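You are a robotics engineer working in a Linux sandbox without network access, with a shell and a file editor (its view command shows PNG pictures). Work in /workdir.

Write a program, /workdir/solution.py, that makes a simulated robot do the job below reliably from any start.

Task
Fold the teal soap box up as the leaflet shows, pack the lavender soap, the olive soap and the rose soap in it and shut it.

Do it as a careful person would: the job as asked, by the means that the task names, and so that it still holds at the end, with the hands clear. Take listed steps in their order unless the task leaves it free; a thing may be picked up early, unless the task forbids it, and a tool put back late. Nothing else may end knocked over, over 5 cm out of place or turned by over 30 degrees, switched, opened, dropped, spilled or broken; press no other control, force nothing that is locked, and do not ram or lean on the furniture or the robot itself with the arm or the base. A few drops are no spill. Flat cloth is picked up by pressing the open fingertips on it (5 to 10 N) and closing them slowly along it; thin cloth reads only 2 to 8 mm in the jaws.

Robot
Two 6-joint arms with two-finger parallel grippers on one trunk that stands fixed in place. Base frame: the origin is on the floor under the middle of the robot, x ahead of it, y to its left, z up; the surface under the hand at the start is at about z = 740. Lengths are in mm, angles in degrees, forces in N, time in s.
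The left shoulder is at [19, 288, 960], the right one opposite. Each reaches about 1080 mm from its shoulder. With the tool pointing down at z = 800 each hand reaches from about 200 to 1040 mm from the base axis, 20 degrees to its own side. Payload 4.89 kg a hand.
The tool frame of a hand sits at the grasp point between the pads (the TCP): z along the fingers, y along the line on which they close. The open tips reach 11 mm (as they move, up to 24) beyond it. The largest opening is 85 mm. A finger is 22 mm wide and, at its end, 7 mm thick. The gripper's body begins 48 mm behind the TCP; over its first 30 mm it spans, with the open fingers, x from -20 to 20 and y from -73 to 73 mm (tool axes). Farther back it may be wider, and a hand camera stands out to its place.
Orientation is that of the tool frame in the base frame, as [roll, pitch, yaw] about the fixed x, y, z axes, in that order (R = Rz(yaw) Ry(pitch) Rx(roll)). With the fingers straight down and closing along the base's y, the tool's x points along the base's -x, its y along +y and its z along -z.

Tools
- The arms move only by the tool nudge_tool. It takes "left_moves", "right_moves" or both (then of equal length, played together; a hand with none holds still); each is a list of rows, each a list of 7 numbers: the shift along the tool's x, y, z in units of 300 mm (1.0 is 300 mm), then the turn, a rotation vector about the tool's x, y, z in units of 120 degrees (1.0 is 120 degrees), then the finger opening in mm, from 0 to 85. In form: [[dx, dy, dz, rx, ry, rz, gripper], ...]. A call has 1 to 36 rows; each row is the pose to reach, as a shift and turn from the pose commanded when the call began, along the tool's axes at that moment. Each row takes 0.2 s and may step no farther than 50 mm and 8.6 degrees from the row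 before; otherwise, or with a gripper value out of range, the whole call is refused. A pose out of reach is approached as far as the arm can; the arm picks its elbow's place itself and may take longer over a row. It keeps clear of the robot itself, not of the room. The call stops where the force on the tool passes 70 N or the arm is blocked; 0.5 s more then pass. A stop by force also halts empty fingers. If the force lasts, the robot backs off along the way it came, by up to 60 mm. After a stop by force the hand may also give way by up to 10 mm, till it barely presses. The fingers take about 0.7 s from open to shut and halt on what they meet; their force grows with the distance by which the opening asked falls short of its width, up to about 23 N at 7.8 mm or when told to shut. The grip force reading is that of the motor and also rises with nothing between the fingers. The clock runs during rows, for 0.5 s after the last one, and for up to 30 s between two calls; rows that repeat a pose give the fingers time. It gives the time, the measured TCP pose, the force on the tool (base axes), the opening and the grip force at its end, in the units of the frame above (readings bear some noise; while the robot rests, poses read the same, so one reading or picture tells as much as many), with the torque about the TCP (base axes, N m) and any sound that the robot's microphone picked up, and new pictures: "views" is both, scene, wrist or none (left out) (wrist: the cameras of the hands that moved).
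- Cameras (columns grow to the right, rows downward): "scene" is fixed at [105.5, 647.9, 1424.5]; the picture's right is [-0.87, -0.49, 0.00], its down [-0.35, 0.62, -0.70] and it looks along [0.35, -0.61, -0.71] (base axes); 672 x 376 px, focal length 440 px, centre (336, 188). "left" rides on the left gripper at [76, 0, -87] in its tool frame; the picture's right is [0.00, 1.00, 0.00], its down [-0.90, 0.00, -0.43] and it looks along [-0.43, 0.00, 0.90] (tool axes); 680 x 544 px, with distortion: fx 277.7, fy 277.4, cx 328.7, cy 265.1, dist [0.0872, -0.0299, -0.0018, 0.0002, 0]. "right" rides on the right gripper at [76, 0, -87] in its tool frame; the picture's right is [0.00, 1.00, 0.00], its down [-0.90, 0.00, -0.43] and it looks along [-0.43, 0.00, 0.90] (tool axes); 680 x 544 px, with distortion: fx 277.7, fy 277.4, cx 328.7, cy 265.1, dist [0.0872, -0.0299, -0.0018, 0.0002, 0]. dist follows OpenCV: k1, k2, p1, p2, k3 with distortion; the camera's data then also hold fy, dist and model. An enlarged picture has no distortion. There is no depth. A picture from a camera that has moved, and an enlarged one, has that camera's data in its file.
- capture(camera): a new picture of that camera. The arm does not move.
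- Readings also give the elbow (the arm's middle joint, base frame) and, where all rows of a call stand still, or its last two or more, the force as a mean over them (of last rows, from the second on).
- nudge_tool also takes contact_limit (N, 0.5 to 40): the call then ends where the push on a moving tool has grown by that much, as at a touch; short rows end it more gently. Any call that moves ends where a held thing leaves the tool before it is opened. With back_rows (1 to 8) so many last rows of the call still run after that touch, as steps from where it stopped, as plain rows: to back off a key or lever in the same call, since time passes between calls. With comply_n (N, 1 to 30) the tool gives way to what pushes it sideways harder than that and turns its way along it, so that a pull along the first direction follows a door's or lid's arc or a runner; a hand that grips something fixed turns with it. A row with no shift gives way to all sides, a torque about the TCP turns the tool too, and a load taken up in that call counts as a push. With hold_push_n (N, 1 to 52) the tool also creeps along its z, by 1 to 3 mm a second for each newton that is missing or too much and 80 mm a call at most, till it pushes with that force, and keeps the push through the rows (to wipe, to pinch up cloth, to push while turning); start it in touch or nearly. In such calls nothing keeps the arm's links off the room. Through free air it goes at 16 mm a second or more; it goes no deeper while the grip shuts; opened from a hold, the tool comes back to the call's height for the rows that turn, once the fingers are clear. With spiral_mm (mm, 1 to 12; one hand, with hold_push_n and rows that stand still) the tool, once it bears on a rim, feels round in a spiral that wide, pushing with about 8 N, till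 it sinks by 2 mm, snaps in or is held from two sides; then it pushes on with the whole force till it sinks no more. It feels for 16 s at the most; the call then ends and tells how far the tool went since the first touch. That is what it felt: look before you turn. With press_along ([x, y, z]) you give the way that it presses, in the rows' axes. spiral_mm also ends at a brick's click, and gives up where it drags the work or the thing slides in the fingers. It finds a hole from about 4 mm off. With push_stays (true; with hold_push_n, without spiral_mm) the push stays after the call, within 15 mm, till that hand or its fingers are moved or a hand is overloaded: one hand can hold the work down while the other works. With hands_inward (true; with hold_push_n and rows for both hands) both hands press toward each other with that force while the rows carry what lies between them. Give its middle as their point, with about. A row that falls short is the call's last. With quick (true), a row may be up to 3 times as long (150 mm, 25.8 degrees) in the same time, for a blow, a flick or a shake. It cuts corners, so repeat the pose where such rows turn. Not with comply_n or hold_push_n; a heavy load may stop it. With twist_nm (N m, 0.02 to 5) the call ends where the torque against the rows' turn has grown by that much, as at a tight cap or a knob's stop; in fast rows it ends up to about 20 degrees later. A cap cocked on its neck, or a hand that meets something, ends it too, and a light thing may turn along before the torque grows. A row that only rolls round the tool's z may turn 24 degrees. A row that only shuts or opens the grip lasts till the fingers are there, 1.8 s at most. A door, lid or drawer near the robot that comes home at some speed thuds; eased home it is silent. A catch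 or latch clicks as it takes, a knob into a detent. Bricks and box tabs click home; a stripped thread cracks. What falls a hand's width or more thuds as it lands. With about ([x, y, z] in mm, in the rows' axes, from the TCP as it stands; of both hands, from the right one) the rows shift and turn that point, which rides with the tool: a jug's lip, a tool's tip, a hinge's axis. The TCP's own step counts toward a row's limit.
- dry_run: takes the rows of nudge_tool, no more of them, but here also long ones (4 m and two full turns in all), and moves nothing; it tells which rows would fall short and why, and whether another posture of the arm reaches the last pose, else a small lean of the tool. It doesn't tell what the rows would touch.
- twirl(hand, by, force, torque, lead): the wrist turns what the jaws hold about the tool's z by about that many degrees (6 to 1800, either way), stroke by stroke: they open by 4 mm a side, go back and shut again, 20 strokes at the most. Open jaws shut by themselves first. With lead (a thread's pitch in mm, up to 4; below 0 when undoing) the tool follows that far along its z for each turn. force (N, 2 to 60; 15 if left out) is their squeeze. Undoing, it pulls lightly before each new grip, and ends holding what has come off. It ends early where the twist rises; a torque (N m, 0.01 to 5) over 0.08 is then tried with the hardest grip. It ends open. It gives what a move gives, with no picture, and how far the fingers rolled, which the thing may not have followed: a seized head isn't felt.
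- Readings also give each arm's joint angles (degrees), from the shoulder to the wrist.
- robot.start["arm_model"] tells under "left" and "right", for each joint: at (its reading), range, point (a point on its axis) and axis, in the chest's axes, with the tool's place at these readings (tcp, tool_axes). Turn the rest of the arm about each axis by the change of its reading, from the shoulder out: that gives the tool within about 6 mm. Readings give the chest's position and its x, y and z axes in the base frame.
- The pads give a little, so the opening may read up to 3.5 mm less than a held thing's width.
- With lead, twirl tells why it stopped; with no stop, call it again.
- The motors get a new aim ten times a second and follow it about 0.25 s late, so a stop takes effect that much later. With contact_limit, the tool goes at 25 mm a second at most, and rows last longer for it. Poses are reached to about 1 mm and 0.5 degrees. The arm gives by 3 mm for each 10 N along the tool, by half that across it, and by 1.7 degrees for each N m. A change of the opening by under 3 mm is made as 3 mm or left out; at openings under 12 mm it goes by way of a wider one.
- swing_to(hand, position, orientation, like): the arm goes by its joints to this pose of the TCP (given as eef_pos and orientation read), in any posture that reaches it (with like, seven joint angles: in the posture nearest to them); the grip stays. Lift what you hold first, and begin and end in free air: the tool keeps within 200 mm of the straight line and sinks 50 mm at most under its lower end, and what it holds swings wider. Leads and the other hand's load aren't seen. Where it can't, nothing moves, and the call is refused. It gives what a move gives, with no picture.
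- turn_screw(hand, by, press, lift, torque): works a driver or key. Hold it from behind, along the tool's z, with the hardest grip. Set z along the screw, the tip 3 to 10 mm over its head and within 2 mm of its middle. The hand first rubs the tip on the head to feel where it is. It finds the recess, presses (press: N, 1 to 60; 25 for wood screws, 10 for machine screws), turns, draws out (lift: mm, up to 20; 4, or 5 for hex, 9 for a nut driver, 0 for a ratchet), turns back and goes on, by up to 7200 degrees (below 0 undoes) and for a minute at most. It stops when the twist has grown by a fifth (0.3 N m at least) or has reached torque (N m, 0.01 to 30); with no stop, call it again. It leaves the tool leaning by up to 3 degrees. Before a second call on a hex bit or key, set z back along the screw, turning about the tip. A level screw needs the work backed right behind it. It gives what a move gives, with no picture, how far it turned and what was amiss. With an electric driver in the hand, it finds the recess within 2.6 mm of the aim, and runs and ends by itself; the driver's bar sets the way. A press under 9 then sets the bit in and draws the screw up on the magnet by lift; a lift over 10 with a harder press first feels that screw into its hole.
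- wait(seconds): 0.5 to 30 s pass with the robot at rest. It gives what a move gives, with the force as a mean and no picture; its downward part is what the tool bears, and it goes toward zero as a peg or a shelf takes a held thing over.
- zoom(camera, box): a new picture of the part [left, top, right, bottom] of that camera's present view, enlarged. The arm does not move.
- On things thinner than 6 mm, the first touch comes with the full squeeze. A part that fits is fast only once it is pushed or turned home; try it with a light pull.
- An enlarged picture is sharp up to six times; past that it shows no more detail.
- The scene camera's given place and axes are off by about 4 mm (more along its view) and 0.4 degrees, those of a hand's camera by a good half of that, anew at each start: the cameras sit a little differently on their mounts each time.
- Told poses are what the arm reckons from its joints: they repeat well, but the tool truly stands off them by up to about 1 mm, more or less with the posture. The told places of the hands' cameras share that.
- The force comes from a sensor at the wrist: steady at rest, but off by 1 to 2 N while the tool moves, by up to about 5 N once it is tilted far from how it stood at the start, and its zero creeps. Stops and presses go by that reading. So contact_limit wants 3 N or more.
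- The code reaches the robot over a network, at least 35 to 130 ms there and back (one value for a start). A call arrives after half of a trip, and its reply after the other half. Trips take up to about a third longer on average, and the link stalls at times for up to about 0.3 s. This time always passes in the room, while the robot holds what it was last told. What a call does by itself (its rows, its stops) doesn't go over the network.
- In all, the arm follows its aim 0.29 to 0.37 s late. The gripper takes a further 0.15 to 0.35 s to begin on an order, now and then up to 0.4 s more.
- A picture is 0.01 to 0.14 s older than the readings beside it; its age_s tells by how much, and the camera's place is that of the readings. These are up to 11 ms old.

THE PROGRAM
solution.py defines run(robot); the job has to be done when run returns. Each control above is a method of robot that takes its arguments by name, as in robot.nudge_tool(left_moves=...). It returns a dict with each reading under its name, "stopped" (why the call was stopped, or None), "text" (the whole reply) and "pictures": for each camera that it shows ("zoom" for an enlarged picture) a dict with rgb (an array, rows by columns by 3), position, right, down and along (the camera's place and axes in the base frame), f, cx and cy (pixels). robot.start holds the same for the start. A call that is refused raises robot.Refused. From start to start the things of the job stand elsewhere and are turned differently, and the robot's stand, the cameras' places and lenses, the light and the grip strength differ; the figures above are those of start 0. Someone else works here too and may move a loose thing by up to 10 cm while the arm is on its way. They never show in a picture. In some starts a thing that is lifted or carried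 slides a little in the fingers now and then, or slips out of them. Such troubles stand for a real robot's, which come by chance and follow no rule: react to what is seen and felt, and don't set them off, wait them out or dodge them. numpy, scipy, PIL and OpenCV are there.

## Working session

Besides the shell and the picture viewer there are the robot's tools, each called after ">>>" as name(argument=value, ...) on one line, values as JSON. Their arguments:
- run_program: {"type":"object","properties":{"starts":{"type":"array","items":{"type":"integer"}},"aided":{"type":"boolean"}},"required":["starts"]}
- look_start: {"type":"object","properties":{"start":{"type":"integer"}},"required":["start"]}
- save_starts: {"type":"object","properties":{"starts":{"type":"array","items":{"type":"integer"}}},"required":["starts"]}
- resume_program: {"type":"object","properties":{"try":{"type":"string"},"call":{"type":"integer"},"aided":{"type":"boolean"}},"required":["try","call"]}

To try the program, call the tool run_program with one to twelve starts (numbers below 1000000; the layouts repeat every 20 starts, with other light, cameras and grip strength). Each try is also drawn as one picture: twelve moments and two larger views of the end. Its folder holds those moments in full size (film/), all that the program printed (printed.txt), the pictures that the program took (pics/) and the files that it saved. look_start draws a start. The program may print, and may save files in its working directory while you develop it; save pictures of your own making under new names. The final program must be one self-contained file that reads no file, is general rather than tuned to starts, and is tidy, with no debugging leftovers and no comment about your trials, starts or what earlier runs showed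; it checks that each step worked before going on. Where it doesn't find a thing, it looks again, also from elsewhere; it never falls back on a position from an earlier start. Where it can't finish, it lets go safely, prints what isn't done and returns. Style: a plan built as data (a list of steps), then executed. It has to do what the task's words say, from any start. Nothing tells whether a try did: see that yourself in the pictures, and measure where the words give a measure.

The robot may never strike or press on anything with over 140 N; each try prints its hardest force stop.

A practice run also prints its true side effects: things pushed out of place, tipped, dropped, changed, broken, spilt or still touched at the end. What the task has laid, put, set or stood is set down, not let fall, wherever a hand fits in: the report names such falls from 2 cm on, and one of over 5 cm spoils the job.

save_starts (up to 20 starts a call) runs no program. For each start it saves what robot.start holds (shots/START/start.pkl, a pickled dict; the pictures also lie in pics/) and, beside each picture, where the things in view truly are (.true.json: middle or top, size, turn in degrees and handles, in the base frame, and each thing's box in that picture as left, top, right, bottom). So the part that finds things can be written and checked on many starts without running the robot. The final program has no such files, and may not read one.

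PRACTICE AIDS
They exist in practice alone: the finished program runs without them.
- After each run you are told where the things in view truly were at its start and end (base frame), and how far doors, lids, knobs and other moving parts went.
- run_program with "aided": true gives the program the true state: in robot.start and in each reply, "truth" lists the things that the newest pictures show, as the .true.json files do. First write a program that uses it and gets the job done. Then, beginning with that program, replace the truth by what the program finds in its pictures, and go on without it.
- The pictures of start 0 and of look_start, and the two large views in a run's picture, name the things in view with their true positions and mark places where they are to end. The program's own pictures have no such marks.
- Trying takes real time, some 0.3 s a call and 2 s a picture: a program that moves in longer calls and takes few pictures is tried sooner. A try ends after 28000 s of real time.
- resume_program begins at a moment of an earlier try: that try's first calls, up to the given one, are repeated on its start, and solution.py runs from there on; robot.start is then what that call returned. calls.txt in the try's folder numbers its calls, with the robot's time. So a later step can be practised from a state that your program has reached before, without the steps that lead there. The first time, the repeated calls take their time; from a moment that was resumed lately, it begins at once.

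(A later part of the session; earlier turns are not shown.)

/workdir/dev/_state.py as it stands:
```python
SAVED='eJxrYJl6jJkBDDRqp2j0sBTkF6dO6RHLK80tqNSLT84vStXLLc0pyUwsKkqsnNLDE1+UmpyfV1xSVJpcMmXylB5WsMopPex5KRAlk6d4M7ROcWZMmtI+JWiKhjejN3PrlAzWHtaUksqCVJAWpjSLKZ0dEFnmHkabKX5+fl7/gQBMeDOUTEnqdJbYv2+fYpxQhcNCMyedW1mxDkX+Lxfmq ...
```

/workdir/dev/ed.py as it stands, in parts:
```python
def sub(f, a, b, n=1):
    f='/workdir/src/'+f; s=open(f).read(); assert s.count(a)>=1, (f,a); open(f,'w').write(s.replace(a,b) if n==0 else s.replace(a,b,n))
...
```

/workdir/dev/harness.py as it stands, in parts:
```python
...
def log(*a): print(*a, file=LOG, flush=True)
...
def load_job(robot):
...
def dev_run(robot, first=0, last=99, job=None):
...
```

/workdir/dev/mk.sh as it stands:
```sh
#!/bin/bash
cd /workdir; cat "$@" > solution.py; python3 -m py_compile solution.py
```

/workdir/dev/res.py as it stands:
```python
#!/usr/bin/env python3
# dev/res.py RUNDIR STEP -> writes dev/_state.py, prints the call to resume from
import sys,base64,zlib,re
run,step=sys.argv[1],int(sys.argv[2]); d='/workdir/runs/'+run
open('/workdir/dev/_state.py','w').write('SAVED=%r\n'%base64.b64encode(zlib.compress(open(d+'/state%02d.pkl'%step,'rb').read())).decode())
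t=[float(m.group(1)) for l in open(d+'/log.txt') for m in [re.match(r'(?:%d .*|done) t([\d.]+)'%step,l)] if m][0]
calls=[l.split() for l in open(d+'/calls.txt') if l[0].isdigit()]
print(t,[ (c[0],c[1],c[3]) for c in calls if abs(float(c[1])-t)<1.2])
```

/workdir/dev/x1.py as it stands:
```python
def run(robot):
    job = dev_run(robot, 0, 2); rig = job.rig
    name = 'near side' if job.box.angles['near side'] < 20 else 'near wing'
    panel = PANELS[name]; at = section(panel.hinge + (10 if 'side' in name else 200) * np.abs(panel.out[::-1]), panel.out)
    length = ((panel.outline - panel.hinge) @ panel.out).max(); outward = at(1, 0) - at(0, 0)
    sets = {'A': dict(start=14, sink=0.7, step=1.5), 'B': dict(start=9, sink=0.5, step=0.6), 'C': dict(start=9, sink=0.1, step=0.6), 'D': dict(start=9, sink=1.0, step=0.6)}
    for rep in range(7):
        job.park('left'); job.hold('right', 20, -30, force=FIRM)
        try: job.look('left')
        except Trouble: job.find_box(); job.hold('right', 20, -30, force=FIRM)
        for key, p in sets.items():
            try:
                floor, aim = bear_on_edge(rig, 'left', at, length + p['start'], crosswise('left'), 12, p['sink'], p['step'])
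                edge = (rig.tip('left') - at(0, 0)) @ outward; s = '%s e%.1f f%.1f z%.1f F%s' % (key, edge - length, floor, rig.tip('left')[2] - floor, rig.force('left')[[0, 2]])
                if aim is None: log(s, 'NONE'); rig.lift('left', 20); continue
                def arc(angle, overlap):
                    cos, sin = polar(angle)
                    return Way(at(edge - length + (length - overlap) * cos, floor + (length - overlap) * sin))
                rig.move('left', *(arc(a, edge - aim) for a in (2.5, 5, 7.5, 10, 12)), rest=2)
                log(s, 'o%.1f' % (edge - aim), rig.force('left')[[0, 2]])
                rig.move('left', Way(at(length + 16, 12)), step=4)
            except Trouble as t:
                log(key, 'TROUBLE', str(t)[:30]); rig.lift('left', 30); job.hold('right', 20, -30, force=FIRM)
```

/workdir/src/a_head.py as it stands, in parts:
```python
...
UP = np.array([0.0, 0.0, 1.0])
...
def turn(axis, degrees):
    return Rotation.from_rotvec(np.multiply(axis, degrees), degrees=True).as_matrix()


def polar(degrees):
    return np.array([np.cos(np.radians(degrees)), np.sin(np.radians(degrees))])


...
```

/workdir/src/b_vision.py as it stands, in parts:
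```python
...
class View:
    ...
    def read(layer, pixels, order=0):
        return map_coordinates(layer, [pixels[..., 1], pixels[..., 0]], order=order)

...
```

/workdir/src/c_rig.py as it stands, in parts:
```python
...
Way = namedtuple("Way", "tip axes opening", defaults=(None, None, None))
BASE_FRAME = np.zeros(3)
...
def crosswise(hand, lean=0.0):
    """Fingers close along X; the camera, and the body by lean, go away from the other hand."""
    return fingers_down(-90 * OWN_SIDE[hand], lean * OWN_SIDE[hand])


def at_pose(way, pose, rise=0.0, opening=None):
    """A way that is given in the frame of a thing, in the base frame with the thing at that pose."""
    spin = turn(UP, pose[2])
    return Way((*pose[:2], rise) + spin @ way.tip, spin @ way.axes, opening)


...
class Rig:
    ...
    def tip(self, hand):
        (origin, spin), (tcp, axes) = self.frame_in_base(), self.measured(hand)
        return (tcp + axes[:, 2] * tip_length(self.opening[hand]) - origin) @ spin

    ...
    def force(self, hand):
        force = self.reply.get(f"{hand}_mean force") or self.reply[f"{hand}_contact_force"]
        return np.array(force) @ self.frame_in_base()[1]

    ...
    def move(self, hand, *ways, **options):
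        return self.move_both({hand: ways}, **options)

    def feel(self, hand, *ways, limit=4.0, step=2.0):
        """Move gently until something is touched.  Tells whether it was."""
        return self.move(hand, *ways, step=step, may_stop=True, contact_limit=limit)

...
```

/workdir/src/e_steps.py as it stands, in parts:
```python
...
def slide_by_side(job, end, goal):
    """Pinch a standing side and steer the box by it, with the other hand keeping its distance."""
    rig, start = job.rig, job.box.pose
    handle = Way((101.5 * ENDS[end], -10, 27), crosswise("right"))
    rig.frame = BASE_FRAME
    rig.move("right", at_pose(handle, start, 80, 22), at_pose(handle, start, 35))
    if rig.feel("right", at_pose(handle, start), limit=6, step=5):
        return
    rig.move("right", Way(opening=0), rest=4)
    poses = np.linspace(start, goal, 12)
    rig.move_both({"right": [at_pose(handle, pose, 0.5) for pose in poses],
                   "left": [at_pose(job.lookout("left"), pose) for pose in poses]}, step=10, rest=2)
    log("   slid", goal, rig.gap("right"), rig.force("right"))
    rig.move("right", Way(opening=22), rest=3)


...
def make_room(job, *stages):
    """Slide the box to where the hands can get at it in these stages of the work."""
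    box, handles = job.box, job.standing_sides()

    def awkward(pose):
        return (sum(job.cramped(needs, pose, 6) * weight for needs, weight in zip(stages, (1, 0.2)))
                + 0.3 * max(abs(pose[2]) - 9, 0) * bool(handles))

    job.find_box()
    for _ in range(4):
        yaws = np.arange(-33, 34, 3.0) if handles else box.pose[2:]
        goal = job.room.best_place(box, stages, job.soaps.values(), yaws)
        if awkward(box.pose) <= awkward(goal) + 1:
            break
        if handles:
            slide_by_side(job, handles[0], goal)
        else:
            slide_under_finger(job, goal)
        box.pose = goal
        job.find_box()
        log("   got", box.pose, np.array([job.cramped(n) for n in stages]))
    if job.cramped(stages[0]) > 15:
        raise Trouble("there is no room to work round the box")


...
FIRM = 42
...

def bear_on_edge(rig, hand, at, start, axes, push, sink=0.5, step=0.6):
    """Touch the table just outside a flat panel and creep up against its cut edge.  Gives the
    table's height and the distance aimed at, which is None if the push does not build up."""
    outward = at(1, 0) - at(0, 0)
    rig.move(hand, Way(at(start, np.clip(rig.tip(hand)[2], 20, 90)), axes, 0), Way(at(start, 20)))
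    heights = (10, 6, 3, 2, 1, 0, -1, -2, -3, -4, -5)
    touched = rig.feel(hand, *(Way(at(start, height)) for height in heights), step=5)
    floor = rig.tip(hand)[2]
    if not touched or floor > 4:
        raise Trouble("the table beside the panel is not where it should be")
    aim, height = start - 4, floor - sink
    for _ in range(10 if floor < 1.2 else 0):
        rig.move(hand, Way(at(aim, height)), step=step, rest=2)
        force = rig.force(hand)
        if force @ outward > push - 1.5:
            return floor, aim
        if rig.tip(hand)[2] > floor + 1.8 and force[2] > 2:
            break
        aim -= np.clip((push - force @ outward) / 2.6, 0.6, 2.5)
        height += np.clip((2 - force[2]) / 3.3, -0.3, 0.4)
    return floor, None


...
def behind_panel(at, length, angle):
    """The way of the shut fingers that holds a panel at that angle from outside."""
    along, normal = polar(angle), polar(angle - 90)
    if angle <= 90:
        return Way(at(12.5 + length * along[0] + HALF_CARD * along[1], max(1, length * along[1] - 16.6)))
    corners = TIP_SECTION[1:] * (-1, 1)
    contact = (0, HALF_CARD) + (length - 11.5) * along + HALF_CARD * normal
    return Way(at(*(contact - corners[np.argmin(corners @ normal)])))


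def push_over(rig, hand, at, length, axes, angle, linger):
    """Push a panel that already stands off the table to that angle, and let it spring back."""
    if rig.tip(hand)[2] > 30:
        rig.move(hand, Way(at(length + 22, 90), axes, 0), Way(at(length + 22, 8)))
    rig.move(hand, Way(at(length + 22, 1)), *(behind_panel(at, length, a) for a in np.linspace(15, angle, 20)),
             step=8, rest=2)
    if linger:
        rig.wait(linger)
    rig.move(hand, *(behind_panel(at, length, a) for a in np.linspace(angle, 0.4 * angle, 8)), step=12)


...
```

>>> run_program(starts=[33,28,24], aided=true)

```text
start 33: the program crashed; ended at 118 s after 56 calls; force stops 2, the hardest at 70 N; side effects: wr gift box is still touched; picture: runs/037_start33/film.png
truly, at the start (base frame, mm): teal soap box middle [361.0, 157.0, 741.0], turned -19.0 degrees; lavender soap middle [344.0, -122.0, 749.0], turned 81.0 degrees; teal soap box inside top [361.0, 159.0, 743.0], turned -19.0 degrees; olive soap middle [328.0, -266.0, 749.0], turned -106.0 degrees; rose soap middle [539.0, -142.0, 749.0], turned 172.0 degrees; teal soap box right back ear middle [509.0, 204.0, 741.0], turned to 0.0 degrees (shut 90.0, open 0.0); teal soap box right lid wing middle [530.0, 295.0, 741.0], turned to 0.0 degrees (shut 90.0, open 0.0); teal soap box back wall middle [392.0, 246.0, 741.0], turned to -0.0 degrees (shut 90.0, open 0.0); box leaflet middle [724.0, 51.0, 873.0], turned -88.0 degrees; teal soap box right side middle [478.0, 116.0, 741.0], turned to 0.0 degrees (shut 90.0, open 0.0); teal soap box lid middle [422.0, 330.0, 741.0], turned to 0.0 degrees (shut 90.0, open 0.0); teal soap box lid flap middle [450.0, 410.0, 741.0], turned to 0.0 degrees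 (shut 90.0, open 0.0); teal soap box right front ear middle [446.0, 25.0, 741.0], turned to -0.0 degrees (shut 90.0, open 0.0); teal soap box left lid wing middle [316.0, 371.0, 741.0], turned to 0.0 degrees (shut 90.0, open 0.0); teal soap box left back ear middle [275.0, 287.0, 741.0], turned to 0.0 degrees (shut 90.0, open 0.0); teal soap box front wall middle [329.0, 68.0, 741.0], turned to -0.0 degrees (shut 90.0, open 0.0)
truly, at the end (base frame, mm): teal soap box middle [381.0, 113.0, 741.0], turned -27.0 degrees; teal soap box inside top [382.0, 114.0, 743.0], turned -27.0 degrees; olive soap middle [328.0, -266.0, 749.0], turned -106.0 degrees; rose soap middle [539.0, -142.0, 749.0], turned 172.0 degrees; teal soap box left side middle [271.0, 169.0, 742.0], turned to 0.0 degrees (shut 90.0, open 0.0); teal soap box front wall middle [338.0, 29.0, 742.0], turned to 0.1 degrees (shut 90.0, open 0.0); teal soap box wall top middle [327.0, 6.0, 742.0], turned to 0.0 degrees (shut 90.0, open 0.0); teal soap box left back ear middle [314.0, 253.0, 742.0], turned to 0.0 degrees (shut 90.0, open 0.0); teal soap box right side middle [473.0, 66.0, 764.0], turned to 86.7 degrees (shut 90.0, open 0.0); teal soap box right front ear middle [435.0, -23.0, 764.0], turned to -12.9 degrees (shut 90.0, open 0.0); teal soap box inner wall middle [315.0, -17.0, 742.0], turned to 0.0 degrees (shut 90.0, open 0.0); teal soap box left front ear middle [227.0, 83.0, 742.0], turned to 0.1 degrees (shut 90.0, open 0.0); teal soap box back wall middle [424.0, 197.0, 741.0], turned to -0.0 degrees (shut 90.0, open 0.0); teal soap box right back ear middle [520.0, 146.0, 764.0], turned to -12.9 degrees (shut 90.0, open 0.0); teal soap box left lid wing middle [365.0, 330.0, 741.0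], turned to 0.0 degrees (shut 90.0, open 0.0); teal soap box lid middle [465.0, 276.0, 741.0], turned to 0.0 degrees (shut 90.0, open 0.0)
truly, parts that move: teal soap box right back ear turns from 90 (shut) to 0 (open) degrees: 0 at the start, -27.9 to 0 on the way, -12.9 at the end; teal soap box right lid wing turns from 90 (shut) to 0 (open) degrees: 0 at the start, 0 to 0 on the way, 0 at the end; teal soap box back wall turns from 90 (shut) to 0 (open) degrees: -0 at the start, -0.3 to -0 on the way, -0 at the end; teal soap box right side turns from 90 (shut) to 0 (open) degrees: 0 at the start, 0 to 146.4 on the way, 86.7 at the end; teal soap box lid turns from 90 (shut) to 0 (open) degrees: 0 at the start, 0 to 0.2 on the way, 0 at the end; teal soap box lid flap turns from 90 (shut) to 0 (open) degrees: 0 at the start, 0 to 0 on the way, 0 at the end; teal soap box right front ear turns from 90 (shut) to 0 (open) degrees: -0 at the start, -27.9 to -0 on the way, -12.9 at the end; teal soap box left lid wing turns from 90 (shut) to 0 (open) degrees: 0 at the start, 0 to 0 on the way, 0 at the end
Traceback (most recent call last):
  File "solution.py", line 1537, in run
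    floor, aim = bear_on_edge(rig, 'left', at, length + p['start'], crosswise('left'), 12, p['sink'], p['step'])
                 ~~~~~~~~~~~~^^^^^^^^^^^^^^^^^^^^^^^^^^^^^^^^^^^^^^^^^^^^^^^^^^^^^^^^^^^^^^^^^^^^^^^^^^^^^^^^^^^
  File "solution.py", line 864, in bear_on_edge
    rig.move(hand, Way(at(aim, height)), step=step, rest=2)
    ~~~~~~~~^^^^^^^^^^^^^^^^^^^^^^^^^^^^^^^^^^^^^^^^^^^^^^^
  File "solution.py", line 523, in move
    return self.move_both({hand: ways}, **options)
           ~~~~~~~~~~~~~~^^^^^^^^^^^^^^^^^^^^^^^^^
  File "solution.py", line 517, in move_both
    raise Trouble(f"a move ended early ({stop})")
<run_path>.Trouble: a move ended early (stopped in row 4 (left hand): the force on the tool passed its limit at 70 N (the readings are from after the stop); the commanded pose is now the measured one)

During handling of the above exception, another exception occurred:

Traceback (most recent call last):
  File "solution.py", line 1547, in run
    log(key, 'TROUBLE', str(t)[:30]); rig.lift('left', 30); job.hold('right', 20, -30, force=FIRM)
                                      ~~~~~~~~^^^^^^^^^^^^
  File "solution.py", line 538, in lift
    self.move(hand, Way((x, y, max(height, z + 20))), rest=2)
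    ~~~~~~~~~^^^^^^^^^^^^^^^^^^^^^^^^^^^^^^^^^^^^^^^^^^^^^^^^
  File "solution.py", line 523, in move
    return self.move_both({hand: ways}, **options)
           ~~~~~~~~~~~~~~^^^^^^^^^^^^^^^^^^^^^^^^^
  File "solution.py", line 517, in move_both
    raise Trouble(f"a move ended early ({stop})")
<run_path>.Trouble: a move ended early (stopped in row 1 (left hand): the force on the tool passed its limit at 70 N (the readings are from after the stop); the commanded pose is now the measured one)

start 28: the program ran to its end; ended at 574 s after 301 calls; force stops 0; side effects: wr gift box is still touched; picture: runs/037_start28/film.png
truly, at the start (base frame, mm): teal soap box middle [512.0, 172.0, 741.0], turned 28.0 degrees; lavender soap middle [558.0, -86.0, 749.0], turned 15.0 degrees; teal soap box inside top [511.0, 173.0, 743.0], turned 28.0 degrees; olive soap middle [424.0, -76.0, 749.0], turned -166.0 degrees; rose soap middle [559.0, -295.0, 749.0], turned 110.0 degrees; teal soap box right back ear middle [578.0, 313.0, 741.0], turned to 0.0 degrees (shut 90.0, open 0.0); teal soap box right side middle [622.0, 230.0, 741.0], turned to 0.0 degrees (shut 90.0, open 0.0); teal soap box back wall middle [468.0, 255.0, 741.0], turned to -0.0 degrees (shut 90.0, open 0.0); teal soap box right lid wing middle [526.0, 390.0, 741.0], turned to 0.0 degrees (shut 90.0, open 0.0); teal soap box lid middle [427.0, 334.0, 741.0], turned to -0.0 degrees (shut 90.0, open 0.0); teal soap box right front ear middle [667.0, 144.0, 741.0], turned to -0.0 degrees (shut 90.0, open 0.0); teal soap box front wall middle [556.0, 89.0, 741.0], turned to -0.0 degrees (shut 90.0, open 0.0); teal soap box wall top middle [568.0, 66.0, 741.0], turned to -0.0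 degrees (shut 90.0, open 0.0); teal soap box left back ear middle [359.0, 197.0, 741.0], turned to 0.0 degrees (shut 90.0, open 0.0); teal soap box lid flap middle [387.0, 409.0, 741.0], turned to 0.0 degrees (shut 90.0, open 0.0); teal soap box left side middle [402.0, 114.0, 741.0], turned to 0.0 degrees (shut 90.0, open 0.0)
truly, at the end (base frame, mm): teal soap box middle [531.0, 169.0, 741.0], turned -7.0 degrees; lavender soap middle [558.0, -86.0, 749.0], turned 15.0 degrees; teal soap box inside top [531.0, 171.0, 743.0], turned -7.0 degrees; teal soap box left side middle [408.0, 185.0, 741.0], turned to -0.0 degrees (shut 90.0, open 0.0); teal soap box front wall middle [519.0, 76.0, 742.0], turned to 0.1 degrees (shut 90.0, open 0.0); teal soap box wall top middle [515.0, 50.0, 742.0], turned to -0.0 degrees (shut 90.0, open 0.0); teal soap box right side middle [633.0, 156.0, 764.0], turned to 87.2 degrees (shut 90.0, open 0.0); teal soap box left back ear middle [420.0, 278.0, 742.0], turned to 0.2 degrees (shut 90.0, open 0.0); teal soap box right front ear middle [627.0, 60.0, 764.0], turned to -14.5 degrees (shut 90.0, open 0.0); teal soap box inner wall middle [512.0, 25.0, 742.0], turned to -0.0 degrees (shut 90.0, open 0.0); teal soap box left front ear middle [395.0, 90.0, 742.0], turned to 0.1 degrees (shut 90.0, open 0.0); teal soap box back wall middle [543.0, 263.0, 741.0], turned to 0.0 degrees (shut 90.0, open 0.0); teal soap box right back ear middle [651.0, 247.0, 764.0], turned to -14.5 degrees (shut 90.0, open 0.0); teal soap box left lid wing middle [442.0, 369.0, 742.0], turned to 0.0 degrees (shut 90.0, open 0.0); teal soap box lid middle [555.0, 351.0, 742.0], turned to -0.0 degrees (shut 90.0, open 0.0); teal soap box right lid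 wing middle [668.0, 339.0, 741.0], turned to 0.0 degrees (shut 90.0, open 0.0)
truly, parts that move: teal soap box right back ear turns from 90 (shut) to 0 (open) degrees: 0 at the start, -32.1 to 0 on the way, -14.5 at the end; teal soap box right side turns from 90 (shut) to 0 (open) degrees: 0 at the start, 0 to 147.6 on the way, 87.2 at the end; teal soap box back wall turns from 90 (shut) to 0 (open) degrees: -0 at the start, -0.1 to -0 on the way, 0 at the end; teal soap box right lid wing turns from 90 (shut) to 0 (open) degrees: 0 at the start, 0 to 0 on the way, 0 at the end; teal soap box lid turns from 90 (shut) to 0 (open) degrees: -0 at the start, -0 to 0.1 on the way, -0 at the end; teal soap box right front ear turns from 90 (shut) to 0 (open) degrees: -0 at the start, -32.2 to -0 on the way, -14.5 at the end; teal soap box front wall turns from 90 (shut) to 0 (open) degrees: -0 at the start, -0 to 0.1 on the way, 0.1 at the end; teal soap box wall top turns from 90 (shut) to 0 (open) degrees: -0 at the start, -0 to -0 on the way, -0 at the end

start 24: the program ran to its end; ended at 549 s after 274 calls; force stops 0; side effects: wr gift box is still touched; picture: runs/037_start24/film.png
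truly, at the start (base frame, mm): teal soap box middle [401.0, 91.0, 741.0], turned 24.0 degrees; lavender soap middle [444.0, -246.0, 749.0], turned -110.0 degrees; teal soap box inside top [400.0, 93.0, 743.0], turned 24.0 degrees; olive soap middle [400.0, -138.0, 749.0], turned -155.0 degrees; rose soap middle [550.0, -152.0, 749.0], turned 164.0 degrees; teal soap box right side middle [514.0, 142.0, 741.0], turned to 0.0 degrees (shut 90.0, open 0.0); teal soap box right front ear middle [554.0, 54.0, 741.0], turned to -0.0 degrees (shut 90.0, open 0.0); teal soap box right back ear middle [475.0, 228.0, 741.0], turned to 0.0 degrees (shut 90.0, open 0.0); box leaflet middle [779.0, 130.0, 873.0], turned -110.0 degrees; teal soap box front wall middle [440.0, 5.0, 741.0], turned to -0.0 degrees (shut 90.0, open 0.0); teal soap box wall top middle [451.0, -18.0, 741.0], turned to -0.0 degrees (shut 90.0, open 0.0); teal soap box back wall middle [362.0, 177.0, 741.0], turned to -0.0 degrees (shut 90.0, open 0.0); teal soap box inner wall middle [461.0, -41.0, 741.0], turned to -0.0 degrees (shut 90.0, open 0.0); teal soap box right lid wing middle [428.0, 308.0, 741.0], turned to 0.0 degrees (shut 90.0, open 0.0); teal soap box lid middle [325.0, 258.0, 741.0], turned to -0.0 degrees (shut 90.0, open 0.0); teal soap box left side middle [288.0, 40.0, 741.0], turned to 0.0 degrees (shut 90.0, open 0.0)
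truly, at the end (base frame, mm): teal soap box middle [429.0, 113.0, 741.0], turned -19.0 degrees; teal soap box inside top [430.0, 115.0, 743.0], turned -19.0 degrees; olive soap middle [400.0, -138.0, 749.0], turned -155.0 degrees; rose soap middle [550.0, -152.0, 749.0], turned 164.0 degrees; teal soap box left side middle [312.0, 153.0, 741.0], turned to -0.0 degrees (shut 90.0, open 0.0); teal soap box front wall middle [399.0, 24.0, 742.0], turned to 0.0 degrees (shut 90.0, open 0.0); teal soap box wall top middle [390.0, -1.0, 742.0], turned to -0.0 degrees (shut 90.0, open 0.0); teal soap box right side middle [527.0, 80.0, 764.0], turned to 86.8 degrees (shut 90.0, open 0.0); teal soap box left back ear middle [343.0, 242.0, 742.0], turned to 0.0 degrees (shut 90.0, open 0.0); teal soap box right front ear middle [501.0, -13.0, 764.0], turned to -12.8 degrees (shut 90.0, open 0.0); teal soap box inner wall middle [382.0, -25.0, 742.0], turned to -0.0 degrees (shut 90.0, open 0.0); teal soap box left front ear middle [281.0, 62.0, 742.0], turned to 0.1 degrees (shut 90.0, open 0.0); teal soap box back wall middle [460.0, 202.0, 741.0], turned to 0.0 degrees (shut 90.0, open 0.0); teal soap box right back ear middle [562.0, 166.0, 764.0], turned to -12.8 degrees (shut 90.0, open 0.0); teal soap box left lid wing middle [382.0, 326.0, 742.0], turned to 0.0 degrees (shut 90.0, open 0.0); teal soap box lid middle [489.0, 286.0, 741.0], turned to -0.0 degrees (shut 90.0, open 0.0)
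truly, parts that move: teal soap box right side turns from 90 (shut) to 0 (open) degrees: 0 at the start, 0 to 146.6 on the way, 86.8 at the end; teal soap box right front ear turns from 90 (shut) to 0 (open) degrees: -0 at the start, -27.9 to -0 on the way, -12.8 at the end; teal soap box right back ear turns from 90 (shut) to 0 (open) degrees: 0 at the start, -27.9 to 0 on the way, -12.8 at the end; teal soap box front wall turns from 90 (shut) to 0 (open) degrees: -0 at the start, -0 to 0.1 on the way, 0 at the end; teal soap box wall top turns from 90 (shut) to 0 (open) degrees: -0 at the start, -0 to -0 on the way, -0 at the end; teal soap box back wall turns from 90 (shut) to 0 (open) degrees: -0 at the start, -0.3 to -0 on the way, 0 at the end; teal soap box inner wall turns from 90 (shut) to 0 (open) degrees: -0 at the start, -0 to -0 on the way, -0 at the end; teal soap box right lid wing turns from 90 (shut) to 0 (open) degrees: 0 at the start, 0 to 0 on the way, 0 at the end
```

```bash
cd /workdir && for d in runs/037_*; do echo == $d; grep -v "^[A-D] " $d/log.txt | sed "s/  */ /g" | cut -c1-110 | grep -v "^end" | head -24; grep "^[A-D] " $d/log.txt | sed "s/  */ /g; s/\[ /[/g" | sort -s -k1,1; done
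```

```text
== runs/037_start24
0 survey t0.0
1 fold_side t15.5
 far [401.9 91. 24.5] [0, 0] 240.0
 edge 4.1 floor 0.3 z 1.1 aim -1.0 [11.9 2.5 -0.8]
 arc [10.2 3.2 7.3]
 L10 0.97 fs=87/86.9 
2 make_room t77.3
 slid [424. 112. -18.] 2.8 [ 0.2 -0.1 0.4]
 got [425.3 111.3 -17.9] [0. 0.]
done t104.7
A e6.5 f-0.0 z-0.1 F[-11.2 9.4] o4.0 [-9.5 -2. ]
A e5.7 f0.1 z0.2 F[-12.9 8.7] o3.2 [-9.4 -1.8]
A e6.1 f0.1 z0.0 F[-13.3 9.5] o3.4 [-10.8 -1.6]
A e6.2 f0.1 z-0.2 F[-12.1 8.9] o3.5 [-10. -1.5]
A e6.4 f0.1 z0.0 F[-12.5 8.9] o3.1 [-10.9 -1.5]
A e6.7 f-0.0 z0.1 F[-10.7 9.1] o3.0 [-9.3 -1.6]
A e6.4 f0.2 z-0.3 F[-11.5 9.2] o3.0 [-9.4 -1.8]
B e5.7 f0.1 z-0.2 F[-12.3 6.3] o3.8 [-9.8 -1.8]
B e5.5 f-0.2 z0.0 F[-12. 6.5] o4.4 [-10.4 -1.4]
B e6.1 f0.1 z-0.1 F[-11.8 6.3] o3.6 [-11. -1.4]
B e6.1 f0.2 z-0.3 F[-11.5 6.3] o3.6 [-10.4 -1.8]
B e6.5 f-0.2 z0.1 F[-10.9 5.8] o3.7 [-10.9 -2. ]
B e6.5 f-0.0 z0.0 F[-12.7 6.3] o4.0 [-10.8 -1.7]
B e6.4 f0.2 z0.0 F[-10.9 6.2] o3.9 [-9.4 -1.8]
C e5.0 f0.1 z-0.1 F[-12.4 2.3] o3.8 [-10.9 -1.8]
C e5.2 f-0.0 z0.0 F[-11.6 2.4] o4.1 [-10.9 -1.5]
C e5.5 f-0.1 z0.0 F[-12.1 3.1] o4.5 [-11.7 -1.4]
C e5.7 f0.1 z-0.2 F[-12.4 2.4] o3.9 [-10.9 -2.2]
C e3.5 f-0.1 z2.3 F[-6.9 11. ] NONE
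C e5.9 f-0.1 z0.1 F[-12. 3.4] o4.1 [-11.1 -1.3]
C e5.9 f-0.0 z0.0 F[-13.1 6.6] o3.6 [-11.2 -1.4]
D e5.3 f-0.0 z-0.1 F[-12.1 9.4] o4.0 [-10.2 -1.7]
D e5.0 f-0.1 z-0.1 F[-12.6 9.3] o3.9 [-10.5 -1.7]
D e5.9 f-0.0 z-0.2 F[-13.4 9.1] o4.1 [-11.4 -2. ]
D e5.6 f0.1 z-0.3 F[-13.1 9.9] o4.0 [-11.7 -1.5]
D e6.6 f-0.0 z-0.2 F[-10.9 8.1] o3.7 [-11. -1.4]
D e6.1 f0.2 z0.0 F[-13.8 9.4] o4.2 [-10.8 -0.7]
D e6.1 f0.1 z-0.3 F[-12.8 9.9] o3.4 [-10.7 -1.6]
== runs/037_start28
0 survey t0.0
1 fold_side t13.8
 far [512.1 172.2 27.9] [0, 0] 340.0
 edge 4.8 floor 0.1 z 0.8 aim 0.5 [11.5 0.8 -0.1]
 arc [8.1 1.7 5.6]
 L10 0.95 fs=88/87.3 
2 make_room t73.3
 slid [524. 168. -6.] 2.9 [-1.1 0.1 0.2]
 got [525.1 168.3 -6.4] [0. 0.]
done t99.6
A e4.4 f-0.1 z0.1 F[-12.2 8.1] o3.8 [-8.6 -1.2]
A e4.8 f0.3 z-0.4 F[-11.8 7.4] o3.8 [-11.1 -1.4]
A e4.8 f0.3 z-0.2 F[-13.7 8. ] o4.2 [-11.3 -1.1]
A e4.3 f0.3 z-0.3 F[-13.9 8. ] o3.6 [-11.7 -0.9]
A e5.1 f0.4 z-0.5 F[-11.7 7.9] o3.9 [-10.9 -1.4]
A e4.7 f0.3 z-0.3 F[-13.4 9.3] o3.2 [-11.5 -0.7]
A e5.0 f0.3 z-0.3 F[-12.5 8.4] o4.4 [-11.3 -0.9]
B e3.7 f0.5 z-0.5 F[-13.4 8.6] o4.4 [-10.9 -1.2]
B e4.3 f-0.0 z0.1 F[-10.8 4.6] o3.8 [-9.6 -1. ]
B e4.3 f-0.1 z0.1 F[-13.9 8.8] o4.2 [-11.3 -1. ]
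B e4.3 f-0.1 z0.0 F[-12.4 5.3] o4.3 [-11.2 -1.2]
B e5.0 f0.3 z-0.3 F[-11.2 5.3] o3.5 [-10.9 -0.9]
B e4.6 f0.3 z-0.3 F[-13. 8.3] o3.6 [-11.4 -0.9]
B e4.6 f0.1 z-0.3 F[-14. 8.7] o4.0 [-11.6 -1. ]
C e3.1 f0.1 z0.0 F[-12.8 5.2] o4.1 [-11.1 -0.7]
C e3.7 f-0.1 z0.0 F[-12.6 5.1] o3.7 [-11.2 -0.8]
C e4.3 f0.5 z-0.5 F[-12.6 5.6] o4.3 [-11. -1.]
C e4.1 f-0.0 z0.0 F[-12.4 5.1] o4.1 [-11.3 -1. ]
C e4.7 f0.4 z-0.4 F[-10.9 4.9] o4.2 [-10.9 -1.2]
C e4.6 f0.2 z-0.4 F[-11.2 5.1] o4.1 [-11.4 -1.1]
C e4.3 f0.4 z-0.3 F[-12.4 2.5] o4.2 [-12. -0.9]
D e2.8 f0.2 z-0.2 F[-12. 8.1] o3.6 [-9.5 -1.2]
D e3.9 f0.3 z-0.5 F[-11.2 7.9] o3.9 [-10.9 -1.1]
D e4.4 f-0.0 z0.0 F[-13.2 8.5] o4.0 [-11.1 -1.1]
D e4.1 f-0.1 z0.0 F[-13. 8.3] o4.1 [-10.1 -1. ]
D e4.7 f0.2 z-0.3 F[-13.3 8.4] o4.0 [-11.6 -1.2]
D e4.7 f0.1 z0.0 F[-13.6 9.2] o4.4 [-11. -1.]
D e4.5 f0.4 z-0.3 F[-12.3 8.3] o3.4 [-11.4 -1.3]
== runs/037_start33
0 survey t0.0
1 fold_side t14.4
 far [361.5 156.4 -19.5] [28, 0] 192.0
 edge 4.4 floor 0.3 z 0.3 aim 0.4 [11.1 -1.7 0.3]
 arc [ 8.4 -0.6 4.9]
 L10 0.96 fs=87/86.8 
2 make_room t72.8
 slid [380. 112. -27.] 2.9 [ 0.3 0.3 -0.4]
 got [380.1 111.8 -27.2] [ 0. 29.]
done t95.4
 stopped in row 4 (left hand): the force on the tool passed its limit at 70 N (the readings are from after the
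 stopped in row 1 (left hand): the force on the tool passed its limit at 70 N (the readings are from after the
A TROUBLE a move ended early (stopped in
```

```bash
cd /workdir
dev/res.py 037_start33 3; cat > dev/x2.py <<'E'
def run(robot):
    job = load_job(robot); rig = job.rig; rig.frame = BASE_FRAME
    rig.move('right', Way((480, -300, 300)))
    def trial(spot, yaw, way, sink, step):
        axes = turn(UP, yaw) @ crosswise('left'); d = np.array([*polar(way), 0]); p = np.array([*spot, 0.0])
        rig.move('left', Way(p + np.clip(rig.tip('left')[2], 25, 200) * UP, axes, 0), Way(p + 15 * UP))
        rig.feel('left', *(Way(p + h * UP) for h in (6, 3, 2, 1, 0, -1, -2, -3, -4)), step=5)
        floor = rig.tip('left')[2]
        a = rig.move('left', Way(p + 8 * d + (floor - sink) * UP), step=step, rest=2, may_stop=True)
        s = '%s yaw%d way%d sink%.1f step%.1f floor%.1f: %s F%s M%s moved %.1f' % (spot, yaw, way, sink, step, floor, 'SPIKE ' + rig.reply['stopped'][11:17] if a else 'ok', rig.force('left'), rig.reply['left_moment'], (rig.tip('left') - p) @ d)
        n = 0
        while rig.move('left', Way((*rig.tip('left')[:2], 30)), may_stop=True) and n < 4: n += 1
        log('X', s, 'liftspikes %d' % n if n else '')
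    for spot in ((227, 182), (420, 560), (620, 480)):
        rig.move('left', Way((*rig.tip('left')[:2], 150)), Way((*spot, 150)))
        for yaw, way, sink, step in ((-27, -27, 0.7, 1.5), (-27, -27, 0.5, 0.6), (-27, -27, 0.3, 0.3), (0, 0, 0.7, 1.5), (27, 27, 0.7, 1.5), (-50, -50, 0.7, 1.5), (0, -27, 0.7, 1.5), (-27, 0, 0.7, 1.5), (0, 0, 3, 3), (27, 0, 3, 3)):
            try: trial(spot, yaw, way, sink, step)
            except Trouble as t: log('X', spot, yaw, way, str(t)[:60]); rig.move('left', Way((*rig.tip('left')[:2], 30)), may_stop=True)
E
dev/mk.sh src/*.py dev/harness.py dev/_state.py dev/x2.py
```

```text
95.4 [('44', '95.4', 'nudge_tool'), ('45', '95.5', 'capture'), ('46', '95.5', 'capture')]
```

>>> resume_program(try="037_start33", call=46, aided=true)

```text
start 33: the program ran to its end; ended at 346 s after 127 calls; force stops 12, the hardest at 70 N; side effects: none; picture: runs/038_start33/film.png
truly, at the start (base frame, mm): teal soap box middle [361.0, 157.0, 741.0], turned -19.0 degrees; lavender soap middle [344.0, -122.0, 749.0], turned 81.0 degrees; teal soap box inside top [361.0, 159.0, 743.0], turned -19.0 degrees; olive soap middle [328.0, -266.0, 749.0], turned -106.0 degrees; rose soap middle [539.0, -142.0, 749.0], turned 172.0 degrees; teal soap box right back ear middle [509.0, 204.0, 741.0], turned to 0.0 degrees (shut 90.0, open 0.0); teal soap box right lid wing middle [530.0, 295.0, 741.0], turned to 0.0 degrees (shut 90.0, open 0.0); teal soap box back wall middle [392.0, 246.0, 741.0], turned to -0.0 degrees (shut 90.0, open 0.0); box leaflet middle [724.0, 51.0, 873.0], turned -88.0 degrees; teal soap box right side middle [478.0, 116.0, 741.0], turned to 0.0 degrees (shut 90.0, open 0.0); teal soap box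 lid middle [422.0, 330.0, 741.0], turned to 0.0 degrees (shut 90.0, open 0.0); teal soap box lid flap middle [450.0, 410.0, 741.0], turned to 0.0 degrees (shut 90.0, open 0.0); teal soap box right front ear middle [446.0, 25.0, 741.0], turned to -0.0 degrees (shut 90.0, open 0.0); teal soap box left lid wing middle [316.0, 371.0, 741.0], turned to 0.0 degrees (shut 90.0, open 0.0); teal soap box left back ear middle [275.0, 287.0, 741.0], turned to 0.0 degrees (shut 90.0, open 0.0); teal soap box front wall middle [329.0, 68.0, 741.0], turned to -0.0 degrees (shut 90.0, open 0.0)
truly, at the end (base frame, mm): teal soap box middle [380.0, 113.0, 742.0], turned -27.0 degrees; lavender soap middle [344.0, -122.0, 749.0], turned 81.0 degrees; teal soap box inside top [381.0, 114.0, 743.0], turned -27.0 degrees; olive soap middle [328.0, -266.0, 749.0], turned -106.0 degrees; rose soap middle [539.0, -142.0, 749.0], turned 172.0 degrees; teal soap box lid flap middle [502.0, 351.0, 742.0], turned to 0.0 degrees (shut 90.0, open 0.0); teal soap box right lid wing middle [566.0, 226.0, 742.0], turned to 0.0 degrees (shut 90.0, open 0.0); teal soap box lid middle [464.0, 276.0, 742.0], turned to 0.2 degrees (shut 90.0, open 0.0); teal soap box left lid wing middle [364.0, 331.0, 742.0], turned to 0.0 degrees (shut 90.0, open 0.0); teal soap box right back ear middle [519.0, 146.0, 764.0], turned to -12.9 degrees (shut 90.0, open 0.0); teal soap box back wall middle [423.0, 197.0, 742.0], turned to -0.2 degrees (shut 90.0, open 0.0); teal soap box left back ear middle [312.0, 253.0, 742.0], turned to 0.0 degrees (shut 90.0, open 0.0); teal soap box right front ear middle [433.0, -22.0, 764.0], turned to -12.9 degrees (shut 90.0, open 0.0); box leaflet middle [724.0, 51.0,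 873.0], turned -88.0 degrees; teal soap box right side middle [471.0, 66.0, 764.0], turned to 86.8 degrees (shut 90.0, open 0.0)
truly, parts that move: teal soap box right back ear turns from 90 (shut) to 0 (open) degrees: 0 at the start, -27.9 to 0 on the way, -12.9 at the end; teal soap box right lid wing turns from 90 (shut) to 0 (open) degrees: 0 at the start, 0 to 0 on the way, 0 at the end; teal soap box back wall turns from 90 (shut) to 0 (open) degrees: -0 at the start, -0.3 to -0 on the way, -0.2 at the end; teal soap box right side turns from 90 (shut) to 0 (open) degrees: 0 at the start, 0 to 146.4 on the way, 86.8 at the end; teal soap box lid turns from 90 (shut) to 0 (open) degrees: 0 at the start, 0 to 0.2 on the way, 0.2 at the end; teal soap box lid flap turns from 90 (shut) to 0 (open) degrees: 0 at the start, 0 to 0 on the way, 0 at the end; teal soap box right front ear turns from 90 (shut) to 0 (open) degrees: -0 at the start, -27.9 to -0 on the way, -12.9 at the end; teal soap box left lid wing turns from 90 (shut) to 0 (open) degrees: 0 at the start, 0 to 0 on the way, 0 at the end
```

```bash
cd /workdir && grep "^X" runs/038_*/log.txt | sed "s/  */ /g; s/\[ /[/g" | cut -c1-150
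```

```text
X (227, 182) yaw-27 way-27 sink0.7 step1.5 floor0.1: SPIKE row 7 F[0.7 -0.1 0.6] M[0.0, 0.09, -0.01] moved 5.1 
X (227, 182) yaw-27 way-27 sink0.5 step0.6 floor0.1: ok F[-0. -0.2 4.2] M[0.09, 0.19, 0.01] moved 6.9 
X (227, 182) yaw-27 way-27 sink0.3 step0.3 floor1.9: ok F[0.4 -1. 0. ] M[0.14, 0.05, 0.01] moved 8.2 
X (227, 182) yaw0 way0 sink0.7 step1.5 floor-0.0: SPIKE row 8 F[-1. 0. 6.5] M[0.15, 0.08, -0.01] moved 7.1 
X (227, 182) yaw27 way27 sink0.7 step1.5 floor-0.0: SPIKE row 6 F[2.4 -1.2 -0.4] M[0.14, 0.25, 0.01] moved 4.5 liftspikes 1
X (227, 182) yaw-50 way-50 sink0.7 step1.5 floor-0.2: SPIKE row 6 F[-2.3 0.6 10.2] M[0.11, -0.01, 0.0] moved 4.4 
X (227, 182) yaw0 way-27 sink0.7 step1.5 floor0.5: SPIKE row 6 F[0.8 0. 0.1] M[0.03, 0.15, 0.01] moved 4.3 
X (227, 182) yaw-27 way0 sink0.7 step1.5 floor-0.1: SPIKE row 7 F[-4.4 1.4 14.2] M[0.12, 0.09, -0.01] moved 6.5 
X (227, 182) yaw0 way0 sink3.0 step3.0 floor-0.0: SPIKE row 3 F[1. -0.4 0.1] M[0.06, 0.15, 0.01] moved 2.3 
X (227, 182) yaw27 way0 sink3.0 step3.0 floor0.1: SPIKE row 4 F[-41.5 22.2 133.3] M[0.62, 1.08, 0.03] moved 3.8 liftspikes 1
X (420, 560) yaw-27 way-27 sink0.7 step1.5 floor0.2: ok F[-1.5 -0.2 3.3] M[0.02, 0.08, 0.01] moved 7.6 
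X (420, 560) yaw-27 way-27 sink0.5 step0.6 floor-0.0: ok F[-0.7 0.9 2.7] M[0.03, 0.04, -0.01] moved 7.3 
X (420, 560) yaw-27 way-27 sink0.3 step0.3 floor-0.1: ok F[-0.1 0.1 -0.2] M[-0.03, -0.04, 0.0] moved 8.2 
X (420, 560) yaw0 way0 sink0.7 step1.5 floor0.2: ok F[-0.6 -0.8 3. ] M[0.02, 0.07, 0.01] moved 8.0 
X (420, 560) yaw27 way27 sink0.7 step1.5 floor0.1: ok F[-0.3 -1.6 4. ] M[0.17, 0.11, 0.0] moved 7.8 
X (420, 560) -50 -50 a move ended early (out of reach)
X (420, 560) yaw0 way-27 sink0.7 step1.5 floor0.1: ok F[-2.3 -0.6 4. ] M[0.05, 0.05, 0.01] moved 7.2 
X (420, 560) yaw-27 way0 sink0.7 step1.5 floor0.1: ok F[-0.9 -0.6 3.2] M[0.04, 0.07, 0.01] moved 7.9 
X (420, 560) yaw0 way0 sink3.0 step3.0 floor0.2: ok F[-3.8 -1.4 9.1] M[-0.08, 0.13, -0.03] moved 7.0 
X (420, 560) yaw27 way0 sink3.0 step3.0 floor0.1: ok F[-5.3 -3.1 10.2] M[0.15, 0.05, 0.01] moved 7.1 
X (620, 480) yaw-27 way-27 sink0.7 step1.5 floor-0.0: ok F[-0.9 -0.1 3.1] M[0.02, 0.09, 0.0] moved 7.2 
X (620, 480) yaw-27 way-27 sink0.5 step0.6 floor0.1: ok F[-0.8 0.6 2.1] M[0.02, 0.06, 0.0] moved 7.5 
X (620, 480) yaw-27 way-27 sink0.3 step0.3 floor-0.0: ok F[0.6 -0.7 0.3] M[0.09, 0.07, 0.01] moved 8.7 
X (620, 480) yaw0 way0 sink0.7 step1.5 floor0.1: ok F[-0.8 0.5 2.5] M[0.07, 0.05, 0.01] moved 7.9 
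X (620, 480) yaw27 way27 sink0.7 step1.5 floor0.3: ok F[-0.6 -1.3 2.5] M[0.14, 0.08, 0.0] moved 8.1 
X (620, 480) yaw-50 way-50 sink0.7 step1.5 floor0.3: ok F[-1.1 0.9 2.6] M[0.0, -0.01, 0.01] moved 7.9 
X (620, 480) yaw0 way-27 sink0.7 step1.5 floor0.1: ok F[-1.4 -0.3 2.4] M[0.08, -0.04, 0.0] moved 8.1 
X (620, 480) yaw-27 way0 sink0.7 step1.5 floor0.1: ok F[-0.9 0.4 2.2] M[0.05, 0.04, 0.0] moved 7.8 
X (620, 480) yaw0 way0 sink3.0 step3.0 floor0.2: ok F[-4.1 0.2 7.1] M[-0.07, 0.09, -0.04] moved 7.8 
X (620, 480) yaw27 way0 sink3.0 step3.0 floor0.2: ok F[-4.5 -0.5 7.3] M[-0.07, 0.03, -0.03] moved 7.7 
```

```bash
cd /workdir
cat > /tmp/ed3.py <<'E'
exec(open('/workdir/dev/ed.py').read())
sub('e_steps.py','sink=0.5, step=0.6','sink=0.5, step=0.3')
sub('e_steps.py','max(1, length * along[1] - 16.6)','max(3.5, length * along[1] - 16.6)')
sub('e_steps.py','Way(at(length + 22, 1)), *(behind','Way(at(length + 22, 3.5)), *(behind')
sub('e_steps.py','at_pose(handle, pose, 0.5)','at_pose(handle, pose, 1.5)')
sub('e_steps.py','poses = np.linspace(start, goal, 12)','poses = [start, *np.linspace(start, goal, 12)]')
sub('c_rig.py','''        self.move(hand, Way((x, y, max(height, z + 20))), rest=2)''','''        self.move(hand, *(Way((x, y, level)) for level in (z + 1.5, z + 4, z + 10, max(height, z + 20))), rest=2)''')
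s=open('/workdir/dev/x1.py').read()
s=s.replace("job = dev_run(robot, 0, 2)","job = load_job(robot)").replace("'A': dict(start=14, sink=0.7, step=1.5), 'B': dict(start=9, sink=0.5, step=0.6), 'C': dict(start=9, sink=0.1, step=0.6), 'D': dict(start=9, sink=1.0, step=0.6)","'A': dict(start=9, sink=0.5, step=0.3), 'B': dict(start=12, sink=0.5, step=0.3), 'C': dict(start=9, sink=0.3, step=0.3), 'D': dict(start=9, sink=0.5, step=0.15)").replace('range(7)','range(4)')
open('/workdir/dev/x1.py','w').write(s)
E
python3 /tmp/ed3.py; dev/mk.sh src/*.py dev/harness.py dev/_state.py dev/x1.py
```

```text
(no output)
```

>>> resume_program(try="037_start33", call=46, aided=true)

```text
start 33: the program ran to its end; ended at 447 s after 142 calls; force stops 2, the hardest at 70 N; side effects: wr gift box is still touched; picture: runs/039_start33/film.png
truly, at the start (base frame, mm): teal soap box middle [361.0, 157.0, 741.0], turned -19.0 degrees; lavender soap middle [344.0, -122.0, 749.0], turned 81.0 degrees; teal soap box inside top [361.0, 159.0, 743.0], turned -19.0 degrees; olive soap middle [328.0, -266.0, 749.0], turned -106.0 degrees; rose soap middle [539.0, -142.0, 749.0], turned 172.0 degrees; teal soap box right back ear middle [509.0, 204.0, 741.0], turned to 0.0 degrees (shut 90.0, open 0.0); teal soap box right lid wing middle [530.0, 295.0, 741.0], turned to 0.0 degrees (shut 90.0, open 0.0); teal soap box back wall middle [392.0, 246.0, 741.0], turned to -0.0 degrees (shut 90.0, open 0.0); box leaflet middle [724.0, 51.0, 873.0], turned -88.0 degrees; teal soap box right side middle [478.0, 116.0, 741.0], turned to 0.0 degrees (shut 90.0, open 0.0); teal soap box lid middle [422.0, 330.0, 741.0], turned to 0.0 degrees (shut 90.0, open 0.0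); teal soap box lid flap middle [450.0, 410.0, 741.0], turned to 0.0 degrees (shut 90.0, open 0.0); teal soap box right front ear middle [446.0, 25.0, 741.0], turned to -0.0 degrees (shut 90.0, open 0.0); teal soap box left lid wing middle [316.0, 371.0, 741.0], turned to 0.0 degrees (shut 90.0, open 0.0); teal soap box left back ear middle [275.0, 287.0, 741.0], turned to 0.0 degrees (shut 90.0, open 0.0); teal soap box front wall middle [329.0, 68.0, 741.0], turned to -0.0 degrees (shut 90.0, open 0.0)
truly, at the end (base frame, mm): teal soap box middle [394.0, 110.0, 741.0], turned -28.0 degrees; teal soap box inside top [395.0, 112.0, 743.0], turned -28.0 degrees; olive soap middle [328.0, -266.0, 749.0], turned -106.0 degrees; rose soap middle [539.0, -142.0, 749.0], turned 172.0 degrees; teal soap box left side middle [284.0, 169.0, 741.0], turned to -0.0 degrees (shut 90.0, open 0.0); teal soap box front wall middle [349.0, 27.0, 742.0], turned to 0.1 degrees (shut 90.0, open 0.0); teal soap box wall top middle [337.0, 4.0, 742.0], turned to -0.0 degrees (shut 90.0, open 0.0); teal soap box left back ear middle [329.0, 251.0, 742.0], turned to 0.0 degrees (shut 90.0, open 0.0); teal soap box right side middle [484.0, 61.0, 764.0], turned to 86.6 degrees (shut 90.0, open 0.0); teal soap box inner wall middle [325.0, -18.0, 742.0], turned to -0.0 degrees (shut 90.0, open 0.0); teal soap box right front ear middle [445.0, -26.0, 764.0], turned to -12.8 degrees (shut 90.0, open 0.0); teal soap box left front ear middle [239.0, 83.0, 742.0], turned to 0.1 degrees (shut 90.0, open 0.0); teal soap box back wall middle [438.0, 193.0, 741.0], turned to 0.0 degrees (shut 90.0, open 0.0); teal soap box right back ear middle [533.0, 141.0, 764.0], turned to -12.8 degrees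 (shut 90.0, open 0.0); teal soap box left lid wing middle [382.0, 328.0, 742.0], turned to 0.0 degrees (shut 90.0, open 0.0); teal soap box lid middle [481.0, 271.0, 741.0], turned to -0.0 degrees (shut 90.0, open 0.0)
truly, parts that move: teal soap box right back ear turns from 90 (shut) to 0 (open) degrees: 0 at the start, -12.9 to 0 on the way, -12.8 at the end; teal soap box right lid wing turns from 90 (shut) to 0 (open) degrees: 0 at the start, 0 to 0 on the way, 0 at the end; teal soap box back wall turns from 90 (shut) to 0 (open) degrees: -0 at the start, -0.2 to -0 on the way, 0 at the end; teal soap box right side turns from 90 (shut) to 0 (open) degrees: 0 at the start, 0 to 86.8 on the way, 86.6 at the end; teal soap box lid turns from 90 (shut) to 0 (open) degrees: 0 at the start, 0 to 0.2 on the way, -0 at the end; teal soap box lid flap turns from 90 (shut) to 0 (open) degrees: 0 at the start, 0 to 0 on the way, 0 at the end; teal soap box right front ear turns from 90 (shut) to 0 (open) degrees: -0 at the start, -12.9 to -0 on the way, -12.8 at the end; teal soap box left lid wing turns from 90 (shut) to 0 (open) degrees: 0 at the start, 0 to 0 on the way, 0 at the end
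```

```bash
cd /workdir && for d in runs/039_*; do grep -v "^[A-D] " $d/log.txt | sed "s/  */ /g" | cut -c1-110 | head; grep "^[A-D] " $d/log.txt | sed "s/  */ /g; s/\[ /[/g" | sort -s -k1,1; done
```

```text
 stopped in row 10 (left hand): the force on the tool passed its limit at 70 N (the readings are from after th
 stopped in row 19 (left hand): the force on the tool passed its limit at 70 N (the readings are from after th
A e5.4 f0.2 z-0.2 F[-11.9 6.5] o4.1 [-9.4 -1.2]
A e5.3 f0.2 z-0.1 F[-12.7 6. ] o3.8 [-10.5 -1.5]
A e5.0 f0.2 z-0.1 F[-13.7 9. ] o4.4 [-11.5 -0.5]
A e5.0 f0.3 z-0.2 F[-11.9 5.8] o3.7 [-11.2 -1.1]
B e4.7 f0.3 z-0.5 F[-13.8 10.4] o3.6 [-11.9 -0.6]
B e5.3 f-0.0 z0.0 F[-13.2 9.7] o3.9 [-11. -0.4]
B e5.0 f0.1 z-0.1 F[-10.9 8.4] o4.0 [-10.8 -0.8]
B e5.3 f-0.0 z0.0 F[-12.3 8.1] o3.5 [-11.1 -0.6]
C e4.5 f0.1 z0.0 F[-12.2 5.8] o3.3 [-10.7 -1. ]
C e4.6 f0.1 z-0.1 F[-11.3 2.2] o3.5 [-10.7 -1.4]
C e4.4 f0.2 z-0.2 F[-13.2 6.5] o4.2 [-11.3 -0.5]
C e4.6 f0.1 z-0.1 F[-10.8 3.1] o3.8 [-10.7 -1.3]
D e4.4 f0.1 z-0.2 F[-13.6 10.3] o4.5 [-12.1 -0.8]
D TROUBLE a move ended early (stopped in
D e4.1 f-0.0 z-0.1 F[-12.3 5.3] o3.6 [-11.3 -1.2]
D e4.7 f0.2 z-0.2 F[-12.6 8.8] o3.8 [-11.8 -0.5]
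```

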